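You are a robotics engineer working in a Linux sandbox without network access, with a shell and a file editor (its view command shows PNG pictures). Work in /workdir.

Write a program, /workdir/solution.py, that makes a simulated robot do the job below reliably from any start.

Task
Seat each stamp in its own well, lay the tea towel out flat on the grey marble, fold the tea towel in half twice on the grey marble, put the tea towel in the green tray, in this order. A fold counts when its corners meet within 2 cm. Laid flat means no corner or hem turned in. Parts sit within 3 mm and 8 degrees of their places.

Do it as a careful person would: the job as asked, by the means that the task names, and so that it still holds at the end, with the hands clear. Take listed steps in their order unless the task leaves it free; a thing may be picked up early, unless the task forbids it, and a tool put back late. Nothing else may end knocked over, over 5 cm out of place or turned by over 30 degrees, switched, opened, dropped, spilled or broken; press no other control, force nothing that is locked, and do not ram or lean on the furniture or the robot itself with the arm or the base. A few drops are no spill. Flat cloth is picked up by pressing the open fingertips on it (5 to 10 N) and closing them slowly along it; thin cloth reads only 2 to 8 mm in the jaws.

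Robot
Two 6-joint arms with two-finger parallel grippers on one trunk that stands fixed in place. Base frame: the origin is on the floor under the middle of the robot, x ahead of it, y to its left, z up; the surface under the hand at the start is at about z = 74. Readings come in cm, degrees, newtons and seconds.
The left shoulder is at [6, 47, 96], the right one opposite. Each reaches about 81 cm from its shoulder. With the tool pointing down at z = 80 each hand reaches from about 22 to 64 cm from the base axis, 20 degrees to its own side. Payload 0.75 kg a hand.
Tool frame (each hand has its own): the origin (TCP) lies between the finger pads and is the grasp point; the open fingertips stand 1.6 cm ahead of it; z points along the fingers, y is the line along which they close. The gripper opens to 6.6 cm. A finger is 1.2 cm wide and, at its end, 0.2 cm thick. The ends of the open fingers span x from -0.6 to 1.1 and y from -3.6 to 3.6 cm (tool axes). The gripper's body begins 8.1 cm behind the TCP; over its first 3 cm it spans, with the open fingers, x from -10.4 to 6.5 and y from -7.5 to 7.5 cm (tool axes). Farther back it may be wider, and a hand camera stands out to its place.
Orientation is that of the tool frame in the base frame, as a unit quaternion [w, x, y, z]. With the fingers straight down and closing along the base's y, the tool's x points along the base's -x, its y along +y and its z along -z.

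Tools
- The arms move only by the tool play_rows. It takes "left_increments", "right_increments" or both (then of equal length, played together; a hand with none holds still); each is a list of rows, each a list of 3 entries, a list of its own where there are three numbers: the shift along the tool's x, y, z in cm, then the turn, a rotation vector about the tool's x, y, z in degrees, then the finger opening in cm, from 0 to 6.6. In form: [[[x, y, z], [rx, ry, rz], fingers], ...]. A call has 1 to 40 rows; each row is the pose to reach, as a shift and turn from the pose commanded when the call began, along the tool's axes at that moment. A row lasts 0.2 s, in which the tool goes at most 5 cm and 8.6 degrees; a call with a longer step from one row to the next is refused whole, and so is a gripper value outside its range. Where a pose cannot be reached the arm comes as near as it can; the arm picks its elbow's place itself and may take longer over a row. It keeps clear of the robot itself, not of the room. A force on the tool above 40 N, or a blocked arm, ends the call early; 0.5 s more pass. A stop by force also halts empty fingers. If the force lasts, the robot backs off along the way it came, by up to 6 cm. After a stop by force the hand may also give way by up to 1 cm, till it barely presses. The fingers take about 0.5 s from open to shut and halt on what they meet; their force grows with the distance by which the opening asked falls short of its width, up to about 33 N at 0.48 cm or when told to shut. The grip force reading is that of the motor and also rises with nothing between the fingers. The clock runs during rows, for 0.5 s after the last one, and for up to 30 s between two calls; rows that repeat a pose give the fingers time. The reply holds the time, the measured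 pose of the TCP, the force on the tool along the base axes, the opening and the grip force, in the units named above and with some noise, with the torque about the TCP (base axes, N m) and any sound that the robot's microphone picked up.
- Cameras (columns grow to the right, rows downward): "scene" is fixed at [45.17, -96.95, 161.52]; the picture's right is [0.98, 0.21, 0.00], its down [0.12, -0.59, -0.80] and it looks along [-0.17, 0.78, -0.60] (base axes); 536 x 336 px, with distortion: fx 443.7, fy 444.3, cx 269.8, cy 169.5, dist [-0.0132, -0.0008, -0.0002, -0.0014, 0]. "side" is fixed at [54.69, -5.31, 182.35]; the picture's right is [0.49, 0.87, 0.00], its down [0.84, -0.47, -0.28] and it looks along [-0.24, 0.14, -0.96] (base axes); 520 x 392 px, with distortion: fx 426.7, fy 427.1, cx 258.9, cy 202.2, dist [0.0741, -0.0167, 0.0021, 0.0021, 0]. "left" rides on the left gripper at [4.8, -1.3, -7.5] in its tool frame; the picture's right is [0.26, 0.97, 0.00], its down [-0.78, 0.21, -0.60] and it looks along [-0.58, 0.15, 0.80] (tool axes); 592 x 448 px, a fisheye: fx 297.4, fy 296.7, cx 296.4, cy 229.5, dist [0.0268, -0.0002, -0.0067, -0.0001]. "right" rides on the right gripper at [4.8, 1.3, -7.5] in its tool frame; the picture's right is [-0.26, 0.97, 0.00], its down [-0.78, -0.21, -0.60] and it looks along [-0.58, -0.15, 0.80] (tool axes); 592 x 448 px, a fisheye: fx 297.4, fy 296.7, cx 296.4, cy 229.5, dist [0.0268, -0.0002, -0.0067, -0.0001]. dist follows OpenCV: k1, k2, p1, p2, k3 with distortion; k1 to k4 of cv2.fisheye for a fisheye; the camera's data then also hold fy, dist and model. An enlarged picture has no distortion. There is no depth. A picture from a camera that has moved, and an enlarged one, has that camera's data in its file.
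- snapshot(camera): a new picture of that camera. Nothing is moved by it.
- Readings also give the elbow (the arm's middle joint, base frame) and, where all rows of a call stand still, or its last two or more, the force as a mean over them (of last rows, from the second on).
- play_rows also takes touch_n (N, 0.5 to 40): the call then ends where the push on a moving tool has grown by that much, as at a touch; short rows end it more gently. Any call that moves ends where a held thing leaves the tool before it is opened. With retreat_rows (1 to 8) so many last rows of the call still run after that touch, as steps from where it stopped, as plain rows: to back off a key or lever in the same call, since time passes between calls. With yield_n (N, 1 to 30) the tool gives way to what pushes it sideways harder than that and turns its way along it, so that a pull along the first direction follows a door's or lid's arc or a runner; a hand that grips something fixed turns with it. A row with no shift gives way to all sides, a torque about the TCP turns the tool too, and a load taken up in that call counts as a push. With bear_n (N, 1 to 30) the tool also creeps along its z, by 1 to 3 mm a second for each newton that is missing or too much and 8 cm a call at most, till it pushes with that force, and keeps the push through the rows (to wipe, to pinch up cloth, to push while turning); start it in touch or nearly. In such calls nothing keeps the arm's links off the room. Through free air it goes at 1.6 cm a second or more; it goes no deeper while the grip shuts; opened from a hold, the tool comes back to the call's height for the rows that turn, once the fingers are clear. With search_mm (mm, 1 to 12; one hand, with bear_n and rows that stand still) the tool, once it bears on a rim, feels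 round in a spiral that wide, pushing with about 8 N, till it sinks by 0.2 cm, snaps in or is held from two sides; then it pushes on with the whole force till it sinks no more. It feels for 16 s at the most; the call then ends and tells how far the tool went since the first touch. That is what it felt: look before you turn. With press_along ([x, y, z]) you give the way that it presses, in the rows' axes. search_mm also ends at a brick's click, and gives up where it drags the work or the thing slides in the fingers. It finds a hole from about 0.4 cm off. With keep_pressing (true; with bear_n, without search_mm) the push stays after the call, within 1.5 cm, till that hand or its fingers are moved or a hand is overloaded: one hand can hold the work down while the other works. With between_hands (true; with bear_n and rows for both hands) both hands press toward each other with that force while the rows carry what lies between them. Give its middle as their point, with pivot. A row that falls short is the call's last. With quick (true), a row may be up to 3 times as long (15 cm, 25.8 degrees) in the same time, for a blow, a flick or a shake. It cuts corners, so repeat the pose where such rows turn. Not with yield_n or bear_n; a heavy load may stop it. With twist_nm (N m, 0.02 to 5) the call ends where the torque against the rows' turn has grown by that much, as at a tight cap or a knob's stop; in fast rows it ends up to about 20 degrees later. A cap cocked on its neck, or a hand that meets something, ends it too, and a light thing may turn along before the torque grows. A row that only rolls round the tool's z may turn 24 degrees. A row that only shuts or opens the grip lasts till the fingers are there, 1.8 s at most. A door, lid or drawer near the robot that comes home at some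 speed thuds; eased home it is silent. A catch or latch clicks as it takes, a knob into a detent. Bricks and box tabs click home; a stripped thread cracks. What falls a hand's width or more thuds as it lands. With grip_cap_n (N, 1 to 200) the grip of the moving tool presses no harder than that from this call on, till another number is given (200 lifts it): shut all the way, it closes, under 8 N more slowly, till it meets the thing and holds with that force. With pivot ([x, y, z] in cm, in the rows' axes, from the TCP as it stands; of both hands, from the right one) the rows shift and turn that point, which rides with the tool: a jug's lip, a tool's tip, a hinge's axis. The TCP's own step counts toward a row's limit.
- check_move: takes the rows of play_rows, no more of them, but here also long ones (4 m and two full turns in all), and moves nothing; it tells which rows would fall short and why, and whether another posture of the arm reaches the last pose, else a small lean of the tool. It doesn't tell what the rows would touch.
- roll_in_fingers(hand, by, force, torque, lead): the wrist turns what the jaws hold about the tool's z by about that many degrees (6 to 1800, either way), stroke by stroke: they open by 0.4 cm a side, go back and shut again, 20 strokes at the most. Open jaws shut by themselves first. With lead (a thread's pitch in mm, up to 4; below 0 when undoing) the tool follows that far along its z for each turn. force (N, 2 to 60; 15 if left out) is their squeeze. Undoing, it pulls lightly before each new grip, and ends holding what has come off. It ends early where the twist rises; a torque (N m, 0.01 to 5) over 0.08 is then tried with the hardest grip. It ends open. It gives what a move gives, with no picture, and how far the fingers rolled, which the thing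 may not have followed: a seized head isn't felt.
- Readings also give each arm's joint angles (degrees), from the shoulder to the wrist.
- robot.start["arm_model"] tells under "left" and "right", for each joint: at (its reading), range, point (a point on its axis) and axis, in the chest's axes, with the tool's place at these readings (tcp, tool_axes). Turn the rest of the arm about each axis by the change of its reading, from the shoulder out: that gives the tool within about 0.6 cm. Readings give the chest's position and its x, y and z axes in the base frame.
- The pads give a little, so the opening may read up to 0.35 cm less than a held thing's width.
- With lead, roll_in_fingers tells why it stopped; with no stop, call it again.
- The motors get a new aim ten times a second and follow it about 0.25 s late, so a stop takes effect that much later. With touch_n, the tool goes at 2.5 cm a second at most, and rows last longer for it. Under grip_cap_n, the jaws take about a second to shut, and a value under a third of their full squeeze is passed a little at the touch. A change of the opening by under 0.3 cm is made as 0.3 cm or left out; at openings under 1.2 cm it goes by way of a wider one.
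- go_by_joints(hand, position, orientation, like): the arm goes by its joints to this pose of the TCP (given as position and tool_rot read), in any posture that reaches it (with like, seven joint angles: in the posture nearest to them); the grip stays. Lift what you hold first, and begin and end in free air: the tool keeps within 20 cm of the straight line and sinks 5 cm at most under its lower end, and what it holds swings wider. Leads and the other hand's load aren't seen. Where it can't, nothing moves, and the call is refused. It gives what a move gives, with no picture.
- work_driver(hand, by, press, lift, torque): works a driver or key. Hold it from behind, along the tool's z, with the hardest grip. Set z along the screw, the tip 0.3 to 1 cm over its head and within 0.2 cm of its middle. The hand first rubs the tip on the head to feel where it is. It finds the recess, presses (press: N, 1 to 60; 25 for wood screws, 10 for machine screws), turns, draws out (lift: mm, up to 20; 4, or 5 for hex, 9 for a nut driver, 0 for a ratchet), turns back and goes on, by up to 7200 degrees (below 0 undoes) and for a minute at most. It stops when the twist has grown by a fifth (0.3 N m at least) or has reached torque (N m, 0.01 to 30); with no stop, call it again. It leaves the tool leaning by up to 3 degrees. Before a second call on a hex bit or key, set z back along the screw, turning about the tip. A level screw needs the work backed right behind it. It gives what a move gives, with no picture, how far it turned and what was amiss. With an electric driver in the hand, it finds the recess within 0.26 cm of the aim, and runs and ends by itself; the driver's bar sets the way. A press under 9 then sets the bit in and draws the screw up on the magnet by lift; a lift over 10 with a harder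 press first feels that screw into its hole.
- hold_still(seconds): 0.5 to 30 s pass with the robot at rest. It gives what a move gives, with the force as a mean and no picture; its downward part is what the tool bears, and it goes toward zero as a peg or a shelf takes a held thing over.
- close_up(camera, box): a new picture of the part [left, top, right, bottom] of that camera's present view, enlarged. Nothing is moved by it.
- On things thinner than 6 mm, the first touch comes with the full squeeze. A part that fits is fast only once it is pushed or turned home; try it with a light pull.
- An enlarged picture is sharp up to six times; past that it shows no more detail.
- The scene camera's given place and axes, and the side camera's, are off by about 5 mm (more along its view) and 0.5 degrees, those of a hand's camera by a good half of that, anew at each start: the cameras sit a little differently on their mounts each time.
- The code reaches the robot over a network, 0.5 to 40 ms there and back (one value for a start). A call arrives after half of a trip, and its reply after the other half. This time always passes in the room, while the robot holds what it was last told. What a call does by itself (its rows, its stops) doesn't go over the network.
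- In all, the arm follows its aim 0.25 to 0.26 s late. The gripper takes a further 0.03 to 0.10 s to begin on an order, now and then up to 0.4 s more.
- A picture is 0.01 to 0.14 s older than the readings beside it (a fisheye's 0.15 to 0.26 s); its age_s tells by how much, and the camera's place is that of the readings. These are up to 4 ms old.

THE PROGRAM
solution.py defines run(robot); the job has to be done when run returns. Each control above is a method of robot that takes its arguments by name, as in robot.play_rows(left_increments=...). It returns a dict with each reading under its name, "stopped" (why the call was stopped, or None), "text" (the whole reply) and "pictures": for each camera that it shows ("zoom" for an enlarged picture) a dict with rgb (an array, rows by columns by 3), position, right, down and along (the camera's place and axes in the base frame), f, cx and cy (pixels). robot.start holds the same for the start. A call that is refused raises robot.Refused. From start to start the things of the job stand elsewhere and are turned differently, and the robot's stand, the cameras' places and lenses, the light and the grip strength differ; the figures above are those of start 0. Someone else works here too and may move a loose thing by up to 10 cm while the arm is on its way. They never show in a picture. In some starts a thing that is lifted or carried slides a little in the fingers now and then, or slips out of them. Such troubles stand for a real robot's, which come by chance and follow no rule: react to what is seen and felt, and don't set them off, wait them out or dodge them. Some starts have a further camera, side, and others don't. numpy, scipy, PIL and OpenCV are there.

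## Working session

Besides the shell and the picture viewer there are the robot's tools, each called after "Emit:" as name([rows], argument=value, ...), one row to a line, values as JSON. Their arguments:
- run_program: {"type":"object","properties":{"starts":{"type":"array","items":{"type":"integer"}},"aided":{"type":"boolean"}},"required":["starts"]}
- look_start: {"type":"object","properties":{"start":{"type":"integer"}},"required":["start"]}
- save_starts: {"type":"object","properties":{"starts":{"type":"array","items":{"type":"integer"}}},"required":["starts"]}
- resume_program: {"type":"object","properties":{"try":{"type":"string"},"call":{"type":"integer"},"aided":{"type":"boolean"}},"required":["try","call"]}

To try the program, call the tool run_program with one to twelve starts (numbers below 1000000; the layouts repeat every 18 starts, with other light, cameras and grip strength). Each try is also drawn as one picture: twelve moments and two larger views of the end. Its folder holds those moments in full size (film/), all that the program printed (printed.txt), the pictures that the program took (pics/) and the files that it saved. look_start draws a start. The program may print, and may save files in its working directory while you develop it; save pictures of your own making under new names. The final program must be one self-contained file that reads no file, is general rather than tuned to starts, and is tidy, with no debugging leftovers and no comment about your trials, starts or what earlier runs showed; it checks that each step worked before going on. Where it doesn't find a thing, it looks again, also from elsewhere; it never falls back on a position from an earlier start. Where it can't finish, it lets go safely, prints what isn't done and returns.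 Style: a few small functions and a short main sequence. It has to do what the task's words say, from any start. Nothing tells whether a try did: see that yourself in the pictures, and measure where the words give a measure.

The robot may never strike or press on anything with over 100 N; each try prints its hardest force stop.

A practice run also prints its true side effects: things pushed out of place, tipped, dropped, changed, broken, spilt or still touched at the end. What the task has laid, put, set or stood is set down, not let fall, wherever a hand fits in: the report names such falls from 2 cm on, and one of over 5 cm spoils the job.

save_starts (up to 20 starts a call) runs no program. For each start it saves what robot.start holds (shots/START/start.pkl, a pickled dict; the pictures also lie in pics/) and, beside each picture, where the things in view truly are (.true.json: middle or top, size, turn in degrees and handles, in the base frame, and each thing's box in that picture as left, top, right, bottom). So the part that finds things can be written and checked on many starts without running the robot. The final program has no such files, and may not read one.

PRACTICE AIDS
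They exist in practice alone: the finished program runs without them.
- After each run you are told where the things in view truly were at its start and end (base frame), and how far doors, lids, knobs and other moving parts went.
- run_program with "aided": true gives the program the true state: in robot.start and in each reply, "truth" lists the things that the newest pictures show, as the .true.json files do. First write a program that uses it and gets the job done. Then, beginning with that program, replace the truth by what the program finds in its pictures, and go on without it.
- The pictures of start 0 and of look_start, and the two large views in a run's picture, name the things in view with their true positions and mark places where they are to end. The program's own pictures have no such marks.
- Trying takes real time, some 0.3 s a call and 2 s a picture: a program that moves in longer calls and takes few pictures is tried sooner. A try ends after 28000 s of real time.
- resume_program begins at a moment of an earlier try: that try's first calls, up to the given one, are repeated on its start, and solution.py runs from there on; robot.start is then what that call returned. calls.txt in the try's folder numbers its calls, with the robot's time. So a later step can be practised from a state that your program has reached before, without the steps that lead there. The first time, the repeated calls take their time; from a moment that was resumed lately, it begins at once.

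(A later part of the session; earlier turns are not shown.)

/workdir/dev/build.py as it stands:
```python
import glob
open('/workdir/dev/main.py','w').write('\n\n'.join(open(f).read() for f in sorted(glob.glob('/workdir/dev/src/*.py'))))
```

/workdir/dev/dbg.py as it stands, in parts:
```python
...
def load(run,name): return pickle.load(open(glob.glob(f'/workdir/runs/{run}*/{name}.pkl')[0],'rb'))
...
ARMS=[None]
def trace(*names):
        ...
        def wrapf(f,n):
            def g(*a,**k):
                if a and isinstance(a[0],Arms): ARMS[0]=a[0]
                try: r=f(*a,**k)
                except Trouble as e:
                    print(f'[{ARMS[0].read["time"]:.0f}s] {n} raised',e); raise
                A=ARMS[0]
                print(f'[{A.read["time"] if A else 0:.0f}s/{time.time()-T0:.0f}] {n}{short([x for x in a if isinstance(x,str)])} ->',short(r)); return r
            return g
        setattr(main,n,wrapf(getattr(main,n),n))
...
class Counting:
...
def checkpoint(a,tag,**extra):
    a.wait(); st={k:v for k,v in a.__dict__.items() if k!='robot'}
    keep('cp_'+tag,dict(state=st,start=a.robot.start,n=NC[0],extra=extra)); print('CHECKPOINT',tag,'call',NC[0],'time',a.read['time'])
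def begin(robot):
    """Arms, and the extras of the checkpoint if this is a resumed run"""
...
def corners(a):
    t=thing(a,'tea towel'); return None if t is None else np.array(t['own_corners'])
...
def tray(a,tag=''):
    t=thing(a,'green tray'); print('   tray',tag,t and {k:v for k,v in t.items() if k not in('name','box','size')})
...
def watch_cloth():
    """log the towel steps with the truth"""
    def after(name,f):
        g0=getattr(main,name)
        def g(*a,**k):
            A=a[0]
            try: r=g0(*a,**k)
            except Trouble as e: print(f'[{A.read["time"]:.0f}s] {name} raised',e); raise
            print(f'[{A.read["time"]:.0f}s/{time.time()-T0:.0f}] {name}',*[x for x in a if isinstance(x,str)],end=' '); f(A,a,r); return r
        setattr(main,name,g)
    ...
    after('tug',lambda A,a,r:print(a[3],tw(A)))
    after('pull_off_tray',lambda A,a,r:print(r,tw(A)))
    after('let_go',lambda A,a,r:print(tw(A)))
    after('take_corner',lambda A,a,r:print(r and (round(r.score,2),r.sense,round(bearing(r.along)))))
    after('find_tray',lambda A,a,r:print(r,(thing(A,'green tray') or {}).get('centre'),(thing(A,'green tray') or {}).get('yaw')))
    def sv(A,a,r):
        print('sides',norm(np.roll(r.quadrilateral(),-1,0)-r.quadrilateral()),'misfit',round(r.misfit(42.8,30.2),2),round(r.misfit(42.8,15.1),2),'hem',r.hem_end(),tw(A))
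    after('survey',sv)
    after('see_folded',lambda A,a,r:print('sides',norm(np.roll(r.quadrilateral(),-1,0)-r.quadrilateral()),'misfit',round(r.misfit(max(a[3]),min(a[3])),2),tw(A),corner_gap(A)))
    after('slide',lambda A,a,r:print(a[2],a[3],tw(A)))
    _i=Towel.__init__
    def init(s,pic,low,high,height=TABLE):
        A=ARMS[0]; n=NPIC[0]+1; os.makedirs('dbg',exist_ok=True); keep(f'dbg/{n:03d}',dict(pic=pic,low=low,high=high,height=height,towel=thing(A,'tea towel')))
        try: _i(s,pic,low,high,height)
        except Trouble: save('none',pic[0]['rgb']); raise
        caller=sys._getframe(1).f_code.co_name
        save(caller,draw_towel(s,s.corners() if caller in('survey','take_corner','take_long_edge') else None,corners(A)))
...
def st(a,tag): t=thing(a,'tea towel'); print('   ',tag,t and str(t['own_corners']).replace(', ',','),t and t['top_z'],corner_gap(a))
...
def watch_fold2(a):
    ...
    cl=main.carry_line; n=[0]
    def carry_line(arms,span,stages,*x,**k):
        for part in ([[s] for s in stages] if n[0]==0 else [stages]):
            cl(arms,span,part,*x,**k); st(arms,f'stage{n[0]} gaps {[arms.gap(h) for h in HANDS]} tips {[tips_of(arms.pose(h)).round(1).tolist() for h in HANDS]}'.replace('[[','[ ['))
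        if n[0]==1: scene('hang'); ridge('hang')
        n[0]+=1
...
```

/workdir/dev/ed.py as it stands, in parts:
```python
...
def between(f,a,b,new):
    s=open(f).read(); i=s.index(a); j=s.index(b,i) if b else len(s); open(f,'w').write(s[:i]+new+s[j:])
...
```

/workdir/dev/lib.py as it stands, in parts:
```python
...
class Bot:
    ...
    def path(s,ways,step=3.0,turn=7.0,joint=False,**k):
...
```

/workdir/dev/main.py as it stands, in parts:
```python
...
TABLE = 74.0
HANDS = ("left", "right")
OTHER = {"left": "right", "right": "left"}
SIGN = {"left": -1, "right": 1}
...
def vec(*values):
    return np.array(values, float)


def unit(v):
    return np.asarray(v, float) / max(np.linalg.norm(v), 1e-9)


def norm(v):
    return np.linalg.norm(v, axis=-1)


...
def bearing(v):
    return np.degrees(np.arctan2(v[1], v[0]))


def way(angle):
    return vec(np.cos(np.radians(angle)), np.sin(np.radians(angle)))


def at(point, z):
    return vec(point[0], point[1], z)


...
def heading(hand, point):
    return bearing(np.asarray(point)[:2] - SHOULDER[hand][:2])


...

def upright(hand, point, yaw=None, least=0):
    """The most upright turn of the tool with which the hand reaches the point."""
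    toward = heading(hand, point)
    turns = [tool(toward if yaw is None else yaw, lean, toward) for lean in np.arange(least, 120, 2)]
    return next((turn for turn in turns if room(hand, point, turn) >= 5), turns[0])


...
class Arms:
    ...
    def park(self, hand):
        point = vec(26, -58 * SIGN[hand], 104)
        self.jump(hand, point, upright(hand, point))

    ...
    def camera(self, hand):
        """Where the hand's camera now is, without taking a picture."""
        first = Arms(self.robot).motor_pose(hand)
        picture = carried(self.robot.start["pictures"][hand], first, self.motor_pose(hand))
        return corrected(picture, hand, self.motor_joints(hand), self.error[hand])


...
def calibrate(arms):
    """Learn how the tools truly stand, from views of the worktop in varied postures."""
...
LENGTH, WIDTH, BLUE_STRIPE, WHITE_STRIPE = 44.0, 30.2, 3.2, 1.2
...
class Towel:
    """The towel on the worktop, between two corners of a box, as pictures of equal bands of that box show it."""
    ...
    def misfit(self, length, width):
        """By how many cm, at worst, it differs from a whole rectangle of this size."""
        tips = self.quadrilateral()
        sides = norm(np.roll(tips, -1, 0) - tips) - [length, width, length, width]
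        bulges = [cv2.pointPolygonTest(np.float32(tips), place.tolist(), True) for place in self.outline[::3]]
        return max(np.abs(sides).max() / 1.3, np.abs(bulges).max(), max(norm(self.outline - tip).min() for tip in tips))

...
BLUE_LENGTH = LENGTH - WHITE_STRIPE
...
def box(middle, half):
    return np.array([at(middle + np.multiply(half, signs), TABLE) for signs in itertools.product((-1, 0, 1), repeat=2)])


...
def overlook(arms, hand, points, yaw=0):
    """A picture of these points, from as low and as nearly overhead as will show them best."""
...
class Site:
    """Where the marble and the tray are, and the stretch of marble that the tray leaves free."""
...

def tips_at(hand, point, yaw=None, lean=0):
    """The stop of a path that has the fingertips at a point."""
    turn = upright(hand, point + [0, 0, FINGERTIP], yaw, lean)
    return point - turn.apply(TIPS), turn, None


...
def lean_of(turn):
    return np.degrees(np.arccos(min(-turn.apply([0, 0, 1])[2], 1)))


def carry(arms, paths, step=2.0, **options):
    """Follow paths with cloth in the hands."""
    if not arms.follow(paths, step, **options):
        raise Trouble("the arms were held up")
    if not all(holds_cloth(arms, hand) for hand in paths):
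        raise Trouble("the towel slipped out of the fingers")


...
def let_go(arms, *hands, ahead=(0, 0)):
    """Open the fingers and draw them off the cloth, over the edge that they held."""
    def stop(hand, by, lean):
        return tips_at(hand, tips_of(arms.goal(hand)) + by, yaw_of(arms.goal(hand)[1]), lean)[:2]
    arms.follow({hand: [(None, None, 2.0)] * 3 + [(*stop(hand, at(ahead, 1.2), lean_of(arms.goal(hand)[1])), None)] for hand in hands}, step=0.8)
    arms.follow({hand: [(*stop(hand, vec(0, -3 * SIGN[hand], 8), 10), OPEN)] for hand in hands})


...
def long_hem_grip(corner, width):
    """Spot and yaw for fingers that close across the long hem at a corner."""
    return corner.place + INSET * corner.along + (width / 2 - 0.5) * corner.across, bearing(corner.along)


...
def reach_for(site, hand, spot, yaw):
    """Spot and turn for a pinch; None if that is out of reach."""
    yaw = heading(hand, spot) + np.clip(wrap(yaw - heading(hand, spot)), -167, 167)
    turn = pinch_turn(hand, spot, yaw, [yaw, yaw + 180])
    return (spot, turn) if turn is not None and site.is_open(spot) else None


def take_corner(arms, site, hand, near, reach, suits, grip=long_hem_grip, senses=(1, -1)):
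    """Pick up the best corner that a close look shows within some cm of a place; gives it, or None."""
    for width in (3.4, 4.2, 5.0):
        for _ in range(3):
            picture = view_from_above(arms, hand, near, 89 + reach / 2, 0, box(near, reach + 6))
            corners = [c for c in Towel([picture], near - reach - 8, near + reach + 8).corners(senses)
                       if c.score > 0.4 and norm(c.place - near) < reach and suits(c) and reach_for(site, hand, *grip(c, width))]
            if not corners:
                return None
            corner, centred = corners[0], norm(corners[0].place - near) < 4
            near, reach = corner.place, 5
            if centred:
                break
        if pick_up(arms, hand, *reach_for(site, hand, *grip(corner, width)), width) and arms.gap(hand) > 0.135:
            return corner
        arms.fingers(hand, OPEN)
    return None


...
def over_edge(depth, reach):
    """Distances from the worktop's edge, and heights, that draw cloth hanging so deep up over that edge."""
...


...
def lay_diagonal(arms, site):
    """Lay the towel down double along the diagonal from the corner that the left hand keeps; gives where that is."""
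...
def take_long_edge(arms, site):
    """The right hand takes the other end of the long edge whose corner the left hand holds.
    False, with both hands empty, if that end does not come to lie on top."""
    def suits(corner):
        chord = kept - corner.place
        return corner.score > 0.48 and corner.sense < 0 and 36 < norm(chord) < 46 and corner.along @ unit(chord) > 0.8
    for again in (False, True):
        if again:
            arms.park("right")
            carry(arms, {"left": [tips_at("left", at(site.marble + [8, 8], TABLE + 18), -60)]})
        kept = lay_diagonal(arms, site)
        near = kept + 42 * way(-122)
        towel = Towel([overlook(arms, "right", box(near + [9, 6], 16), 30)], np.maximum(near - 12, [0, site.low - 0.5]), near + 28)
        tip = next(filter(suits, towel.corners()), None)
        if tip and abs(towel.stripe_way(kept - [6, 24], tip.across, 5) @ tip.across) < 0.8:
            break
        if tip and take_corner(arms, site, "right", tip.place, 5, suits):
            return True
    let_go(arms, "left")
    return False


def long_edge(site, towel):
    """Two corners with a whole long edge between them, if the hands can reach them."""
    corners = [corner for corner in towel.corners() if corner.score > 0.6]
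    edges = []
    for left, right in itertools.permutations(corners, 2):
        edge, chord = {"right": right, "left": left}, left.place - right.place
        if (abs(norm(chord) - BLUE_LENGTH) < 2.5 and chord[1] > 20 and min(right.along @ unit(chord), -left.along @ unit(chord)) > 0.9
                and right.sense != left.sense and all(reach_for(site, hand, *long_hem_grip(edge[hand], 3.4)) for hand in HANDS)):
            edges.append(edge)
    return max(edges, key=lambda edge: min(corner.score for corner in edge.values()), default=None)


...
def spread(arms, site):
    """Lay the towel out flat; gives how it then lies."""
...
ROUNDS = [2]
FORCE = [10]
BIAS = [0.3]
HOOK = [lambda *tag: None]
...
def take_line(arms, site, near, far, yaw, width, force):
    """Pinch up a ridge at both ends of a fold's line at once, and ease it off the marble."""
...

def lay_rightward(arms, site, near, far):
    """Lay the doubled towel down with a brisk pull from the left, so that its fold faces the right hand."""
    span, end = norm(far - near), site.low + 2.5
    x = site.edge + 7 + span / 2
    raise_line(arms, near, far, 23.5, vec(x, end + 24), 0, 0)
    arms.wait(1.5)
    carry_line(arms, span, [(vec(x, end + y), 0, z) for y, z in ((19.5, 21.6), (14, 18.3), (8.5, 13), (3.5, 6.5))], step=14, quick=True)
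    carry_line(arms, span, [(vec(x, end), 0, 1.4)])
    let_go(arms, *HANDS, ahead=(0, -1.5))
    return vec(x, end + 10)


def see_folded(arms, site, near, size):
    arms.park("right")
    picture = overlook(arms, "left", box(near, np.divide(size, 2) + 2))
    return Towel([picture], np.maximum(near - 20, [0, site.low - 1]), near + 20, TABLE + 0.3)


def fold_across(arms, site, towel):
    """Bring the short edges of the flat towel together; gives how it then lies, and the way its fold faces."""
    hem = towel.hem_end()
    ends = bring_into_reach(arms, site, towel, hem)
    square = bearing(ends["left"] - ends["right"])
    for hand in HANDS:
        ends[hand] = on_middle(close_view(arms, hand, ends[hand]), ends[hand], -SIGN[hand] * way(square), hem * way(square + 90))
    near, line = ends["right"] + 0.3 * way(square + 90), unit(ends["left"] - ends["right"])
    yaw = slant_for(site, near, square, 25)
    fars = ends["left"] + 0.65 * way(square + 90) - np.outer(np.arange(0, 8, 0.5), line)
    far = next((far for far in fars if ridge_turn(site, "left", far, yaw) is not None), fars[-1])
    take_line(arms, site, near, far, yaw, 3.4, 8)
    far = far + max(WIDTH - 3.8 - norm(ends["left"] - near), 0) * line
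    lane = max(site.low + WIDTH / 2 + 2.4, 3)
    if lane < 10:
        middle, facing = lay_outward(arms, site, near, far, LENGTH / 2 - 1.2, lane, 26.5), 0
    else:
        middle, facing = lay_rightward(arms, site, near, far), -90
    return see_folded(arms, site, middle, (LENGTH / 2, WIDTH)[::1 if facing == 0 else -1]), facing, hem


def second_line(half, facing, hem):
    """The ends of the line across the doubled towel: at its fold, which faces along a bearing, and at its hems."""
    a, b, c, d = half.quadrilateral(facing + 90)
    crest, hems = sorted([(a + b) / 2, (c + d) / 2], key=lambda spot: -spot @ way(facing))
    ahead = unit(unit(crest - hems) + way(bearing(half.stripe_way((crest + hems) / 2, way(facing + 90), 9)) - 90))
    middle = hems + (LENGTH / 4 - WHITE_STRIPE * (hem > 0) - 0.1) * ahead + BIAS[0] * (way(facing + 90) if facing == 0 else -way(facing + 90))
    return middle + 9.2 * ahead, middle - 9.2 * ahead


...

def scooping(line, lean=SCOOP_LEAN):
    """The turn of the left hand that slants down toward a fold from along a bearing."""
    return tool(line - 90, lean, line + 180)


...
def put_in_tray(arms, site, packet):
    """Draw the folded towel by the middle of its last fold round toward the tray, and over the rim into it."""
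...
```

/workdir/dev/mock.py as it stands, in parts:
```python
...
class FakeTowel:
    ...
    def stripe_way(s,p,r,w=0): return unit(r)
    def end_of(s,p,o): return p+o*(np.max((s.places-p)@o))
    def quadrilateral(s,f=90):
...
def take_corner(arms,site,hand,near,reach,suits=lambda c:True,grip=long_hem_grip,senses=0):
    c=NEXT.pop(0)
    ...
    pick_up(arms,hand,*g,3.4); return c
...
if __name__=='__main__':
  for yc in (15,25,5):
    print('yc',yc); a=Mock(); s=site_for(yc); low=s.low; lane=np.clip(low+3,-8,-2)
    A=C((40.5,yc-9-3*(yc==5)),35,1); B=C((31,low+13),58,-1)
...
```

```bash
cd /workdir; cp -r dev/src dev/src_082; cat > /tmp/e1.py <<'E'
import sys; sys.path.insert(0,'dev'); from ed import *
sub(A,'''def upright(hand, point, yaw=None, least=0):
    """The most upright turn of the tool with which the hand reaches the point."""
    toward = heading(hand, point)
''','''def upright(hand, point, yaw=None, least=0, toward=None):
    """The most upright turn of the tool with which the hand reaches the point; it leans from the shoulder unless told otherwise."""
    toward = heading(hand, point) if toward is None else toward
''')
sub(E,'''def tips_at(hand, point, yaw=None, lean=0):''','''def tips_at(hand, point, yaw=None, lean=0, toward=None):''')
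sub(E,'''FINGERTIP], yaw, lean)
    return point''','''FINGERTIP], yaw, lean, toward)
    return point''')
sub(E,'''    for width in (3.4, 4.2, 5.0):
        for _ in range(3):''','''    for width in (3.4 if grip is short_hem_grip else 3.9, 4.4, 5.0):
        for _ in range(3):''')
between(E,'    for again in (False, True):','def long_edge(','''    kept = lay_diagonal(arms, site)
    near = kept + 42 * way(-122)
    towel = Towel([overlook(arms, "right", box(near + [9, 6], 16), 30)], np.maximum(near - 12, [0, site.low - 0.5]), near + 28)
    tip = next(filter(suits, towel.corners()), None)
    on_top = tip and abs(towel.stripe_way(kept - [6, 24], tip.across, 5) @ tip.across) > 0.8
    if on_top and take_corner(arms, site, "right", tip.place, 5, suits):
        return True
    let_go(arms, "left")
    return False


''')
sub(E,'reach_for(site, hand, *long_hem_grip(edge[hand], 3.4))','reach_for(site, hand, *long_hem_grip(edge[hand], 3.9))')
sub(E,'BIAS = [0.3]','BIAS = [0.25]\nRIGHTWARD = [False]')
between(F,'def carry_line(','def lay_rightward(','''def carry_line(arms, span, stages, lean=0, tilt=0, step=1.8, **options):
    """Take the line between the hands through stages of its middle, its bearing and its height.
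    The hands lean from their shoulders, but the right one along the line if a tilt is given."""
    def stop(hand, middle, line, z):
        leaning = (tilt, line) if tilt and hand == "right" else (lean,)
        return tips_at(hand, at(middle - SIGN[hand] * span / 2 * way(line), TABLE + z), line, *leaning)
    carry(arms, {hand: [stop(hand, *stage) for stage in stages] for hand in HANDS}, step, **options)


def raise_line(arms, near, far, height, place, turned, lean=0, tilt=0):
    """Lift the towel by a line until it hangs double, and take that line to a place, turned to a bearing."""
    middle, line = (near + far) / 2, bearing(far - near)
    carry_line(arms, norm(far - near), [(middle, line, 6), (middle - [0, tilt / 9], line, height)], 0, tilt)
    carry_line(arms, norm(far - near), [((middle + place) / 2, (line + turned) / 2, height), (place, turned, height)], lean, tilt)


def lay_outward(arms, site, near, far, depth, lane, reach, tilt=0):
    """Hang the doubled towel before the worktop, and draw it up over the edge until its fold is so far from that."""
    raise_line(arms, near, far, depth + 3.5, vec(site.edge + 10, lane), 90, 12, tilt)
    carry_line(arms, norm(far - near), [(vec(site.edge + x, lane), 90, z) for x, z in over_edge(depth, reach)], 12, tilt)
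    let_go(arms, *HANDS, ahead=(2, 0))
    return vec(site.edge + reach - depth / 2 + 1, lane)


''')
sub(F,'span, end = norm(far - near), site.low + 2.5','span, end = norm(far - near), max(site.low + 2.5, 1)')
sub(F,'vec(x, end + 24), 0, 0)','vec(x, end + 24), 0)')
between(F,'def see_folded(','def fold_across(','''def see_folded(arms, site, near, size, hand="left", yaw=0):
    arms.park(OTHER[hand])
    picture = overlook(arms, hand, box(near, np.divide(size, 2) + 2), yaw)
    return Towel([picture], np.maximum(near - 20, [0, site.low - 1]), near + 20, TABLE + 0.3)


''')
sub(F,'if lane < 10:','if lane < 10 and not RIGHTWARD[0]:')
between(F,'def second_line(','def scooping(','''def second_line(arms, site, half, facing, hem):
    """The ends of the line across the doubled towel, whose fold faces along a bearing: at its hems and at that fold.
    The hand that is to pinch the hems finds their middle with its own camera."""
    a, b, c, d = half.quadrilateral(facing + 90)
    crest, hems = sorted([(a + b) / 2, (c + d) / 2], key=lambda spot: -spot @ way(facing))
    ahead = unit(unit(crest - hems) + way(bearing(half.stripe_way((crest + hems) / 2, way(facing + 90), 9)) - 90))
    spot, side = hems + (3 - (hem > 0)) * ahead, way(bearing(ahead) + (90 if facing == 0 else -90))
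    view = see_folded(arms, site, spot, np.abs(WIDTH * side) + 4, "right" if facing == 0 else "left", facing)
    HOOK[0]("middle", (view.end_of(spot, side) + view.end_of(spot, -side)) / 2 - spot)
    spot = (view.end_of(spot, side) + view.end_of(spot, -side)) / 2 + BIAS[0] * side
    return spot, spot + 17 * ahead


def fold_along(arms, site, half, facing, hem):
    """Fold the doubled towel once more, square to its first fold."""
    near, far = second_line(arms, site, half, facing, hem)[::1 if facing == 0 else -1]
    take_line(arms, site, near, far, bearing(far - near), 6.4, FORCE[0])
    lane = min(site.marble[1] - 3, 13)
    middle = lay_outward(arms, site, near, far - 0.3 * unit(far - near), WIDTH / 2 - 2.5, lane, 17.5, 18)
    return see_folded(arms, site, middle, (WIDTH / 2, LENGTH / 2))


''')
sub('dev/dbg.py','''        A=ARMS[0]
        if ends:''','''        A=ARMS[0]
        if tag=='middle': return print('     own view moves the middle by',ends)
        if ends:''')
sub('dev/dbg.py','''    after('see_folded',lambda A,a,r:print(''','''    after('see_folded',lambda A,a,r:print('band') if len(a)>4 else print(''')
E
python3 /tmp/e1.py && python3 dev/build.py && sed -n 80,120p dev/mock.py
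```

```text
    try: open_further(a,s,FakeTowel(vec(40,yc+1),(4,30),cs=[A])); print('  left over',len(NEXT))
    except Trouble as e: print('TROUBLE',e)
    for near in (1,0):
        x=27 if near else 56; E=[C((x,low+44),-90,1 if near else -1),C((x,low+1.5),90,-1 if near else 1)]
        print('  edge',near); NEXT[:]=E[::-1]; a=Mock()
        try: open_further(a,s,FakeTowel(vec(40,yc+1),(4,30),cs=E))
        except (Trouble,Exception) as e: print('TROUBLE',repr(e))
    print('  shake'); a=Mock(); shake_out(a,s,None)
    if yc==15: main.slide=globals().setdefault('SL',main.slide); print('  tray'); a=Mock(); main.survey=lambda *k:None; main.find_tray=lambda a,n:(n,0); pull_off_tray(a,s,FakeTowel(vec(42,23),(1,20)))
    print('  folds'); a=Mock(); a.park('right')
    main.close_view=lambda a,h,p:(view_from_above(a,h,p,88),FakeTowel(p,(4.4,4.4)))[1]
    main.on_middle=lambda t,p,o,h:p
    ENDS={'right':vec(29.3,s.middle-0.9),'left':vec(55.3,s.middle)}
    main.middle_line=lambda t,h:dict(ENDS)
    SL=globals().setdefault('SL',main.slide); TG=globals().setdefault('TG',main.tug)
    def sl(a,hand,end,shift): SL(a,hand,end,shift); ENDS[hand]=ENDS[hand]+shift; print('   slide',hand,shift)
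    def tg(a,site,c,shift): TG(a,site,c,shift); ENDS['right']=vec(30,13); ENDS['left']=vec(53.3,20); print('   tug',shift)
    main.slide=sl; main.tug=tg; TL=globals().setdefault('TL',main.take_line); main.take_line=lambda a,s,e,f,y,*k:(print('   line',e,f,round(y)),TL(a,s,e,f,y,*k),print('   leans',[round(lean_of(a.goal(h)[1])) for h in HANDS])); FT=FakeTowel(vec(41.8,s.middle),(31,42.8)); main.survey=lambda *k:FT
    main.see_folded=lambda a,s,near,size:(a.park('right'),FakeTowel(near,size))[1]
    main.find_tray=lambda a,n:(n,0); main.Towel=lambda *k:None
    try:
        half,facing,hem=fold_across(a,s,FT); print('   half',half.mid,facing); pk=fold_along(a,s,half,facing,hem); put_in_tray(a,s,pk); print('  ok',pk.mid)
    except Trouble as e: print('TROUBLE',e)
```

```bash
cd /workdir; python3 - <<'E'
import sys; sys.path.insert(0,'dev'); from ed import *
sub('dev/mock.py',"main.see_folded=lambda a,s,near,size:(a.park('right'),FakeTowel(near,size))[1]","main.see_folded=lambda a,s,near,size,*k:(a.park('right'),FakeTowel(near,size))[1]")
sub('dev/mock.py',"  for yc in (15,25,5):\n    print('yc',yc);","  for yc,main.RIGHTWARD[0] in ((15,0),(15,1),(25,0),(5,0),(5,1)):\n    print('yc',yc,main.RIGHTWARD);")
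E
python3 -W ignore dev/mock.py 2>&1 | cut -c1-200
cat > /tmp/t2.py <<'E'
import sys; sys.path.insert(0,'/workdir/dev')
import mock,main,pickle,importlib
from main import *
src=open('/workdir/dev/main.py').read(); ns={}; exec(src,ns)
d=pickle.load(open('/workdir/runs/082_start119/cp_half.pkl','rb')); a=ns['Arms'].__new__(ns['Arms']); a.__dict__.update(d['state'])
class R: start=d['start']
a.robot=R
a.fingers=lambda *k:None
for h,spot,half,yaw in (('right',vec(29.5,7),(4,19),0),('right',vec(29.5,3),(4,19),0),('left',vec(41,20),(19,4),-90)):
    a.jump=lambda h,p,t:print(h,p,lean_of(t),ns['out_of_view'](a,h,(p,t),box(spot,half))); a.look=lambda *k:None
    ns['overlook'](a,h,box(spot,half),yaw)
E
python3 -W ignore /tmp/t2.py
```

```text
yc 15 [0]
  left over 0
  edge 1
  edge 0
  shake
  tray
  folds
   line [29.3 12.7] [55.3 13.9] 15
   leans [4, 34]
   half [37.1  7.5] 0
   line [28.1  7.8] [45.1  7.8] 0
   leans [0, 18]
   NEAR ['send', 'carry_line'] 18.6
  ok [32.2 12. ]
yc 15 [1]
  left over 0
  edge 1
  edge 0
  shake
  tray
  folds
   line [29.3 12.7] [55.3 13.9] 15
   leans [4, 34]
   half [40.2 11. ] -90
   line [40.  3.] [40. 20.] 90
   leans [0, 18]
  ok [32.2 12. ]
yc 25 [0]
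   KEEPOUT ['send', 'let_go'] left 0.5 [26.5 41.4 78.4]
   KEEPOUT ['send', 'let_go'] left 0.5 [26.5 41.4 78.4]
  left over 0
  edge 1
   KEEPOUT ['send', 'let_go'] left 0.8 [26.2 41.2 78.4]
   KEEPOUT ['send', 'let_go'] left 0.8 [26.2 41.2 78.4]
  edge 0
   NOGRIP right [56. 44.] False [31. 13.]
  shake
  folds
   tug [ 7.1 -8.6]
   line [29.9 13.3] [53.1 20.6] 26
   leans [0, 28]
   half [40.2 12.5] -90
   line [40.   4.5] [40.  21.5] 90
   leans [0, 18]
  ok [32.2 13. ]
yc 5 [0]
  left over 0
  edge 1
  edge 0
  shake
  folds
   line [29.3  2.7] [52.3  3.8] 11
   leans [26, 20]
   half [37.1  3. ] 0
   line [28.1  3.2] [45.1  3.2] 0
   leans [2, 18]
   NEAR ['send', 'carry_line'] 18.8
   NEAR ['send', 'carry_line'] 18.2
  ok [32.2  2. ]
yc 5 [1]
  left over 0
  edge 1
  edge 0
  shake
  folds
   line [29.3  2.7] [52.3  3.8] 11
   leans [26, 20]
   half [38.7 11. ] -90
   line [38.5  3. ] [38.5 20. ] 90
   leans [0, 18]
  ok [32.2  2. ]
right [31.4  7.5 92. ] 11.999999999999957 0
right [30.8  2.1 97. ] 1.9999999999999472 0
left [39.2 19.  97. ] 0.0 0
```

```bash
cd /workdir; cat > solution.py <<'E'
import sys; sys.path.insert(0,'/workdir/dev')
from dbg import *
def run(robot):
    a,cp=begin(robot); watch_cloth(); main.ROUNDS[0]=3
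    try:
        main.calibrate(a); site=main.Site(a)
        sv=main.survey
        def survey(*x):
            t=sv(*x)
            if len(x)<3 and a.read['time']>(215 if t.misfit(BLUE_LENGTH,WIDTH)>9 else 270) and t.misfit(BLUE_LENGTH,WIDTH)>1.7: raise SystemExit
            return t
        main.survey=survey
        t=main.spread(a,site); checkpoint(a,'flat',site=site,towel=t)
        c=corners(a); u,v=c[1]-c[0],c[2]-c[1]; main.RIGHTWARD[0]=u[0]*v[1]-u[1]*v[0]<0
        half,facing,hem=main.fold_across(a,site,t); checkpoint(a,'half',site=site,half=half,facing=facing,hem=hem)
        pk=main.fold_along(a,site,half,facing,hem); checkpoint(a,'packet',site=site,packet=pk)
        main.put_in_tray(a,site,pk); st(a,'end'); tray(a)
    except Trouble as e: print('TROUBLE',e)
    except SystemExit: print('GAVE UP')
E
```

```text
(no output)
```

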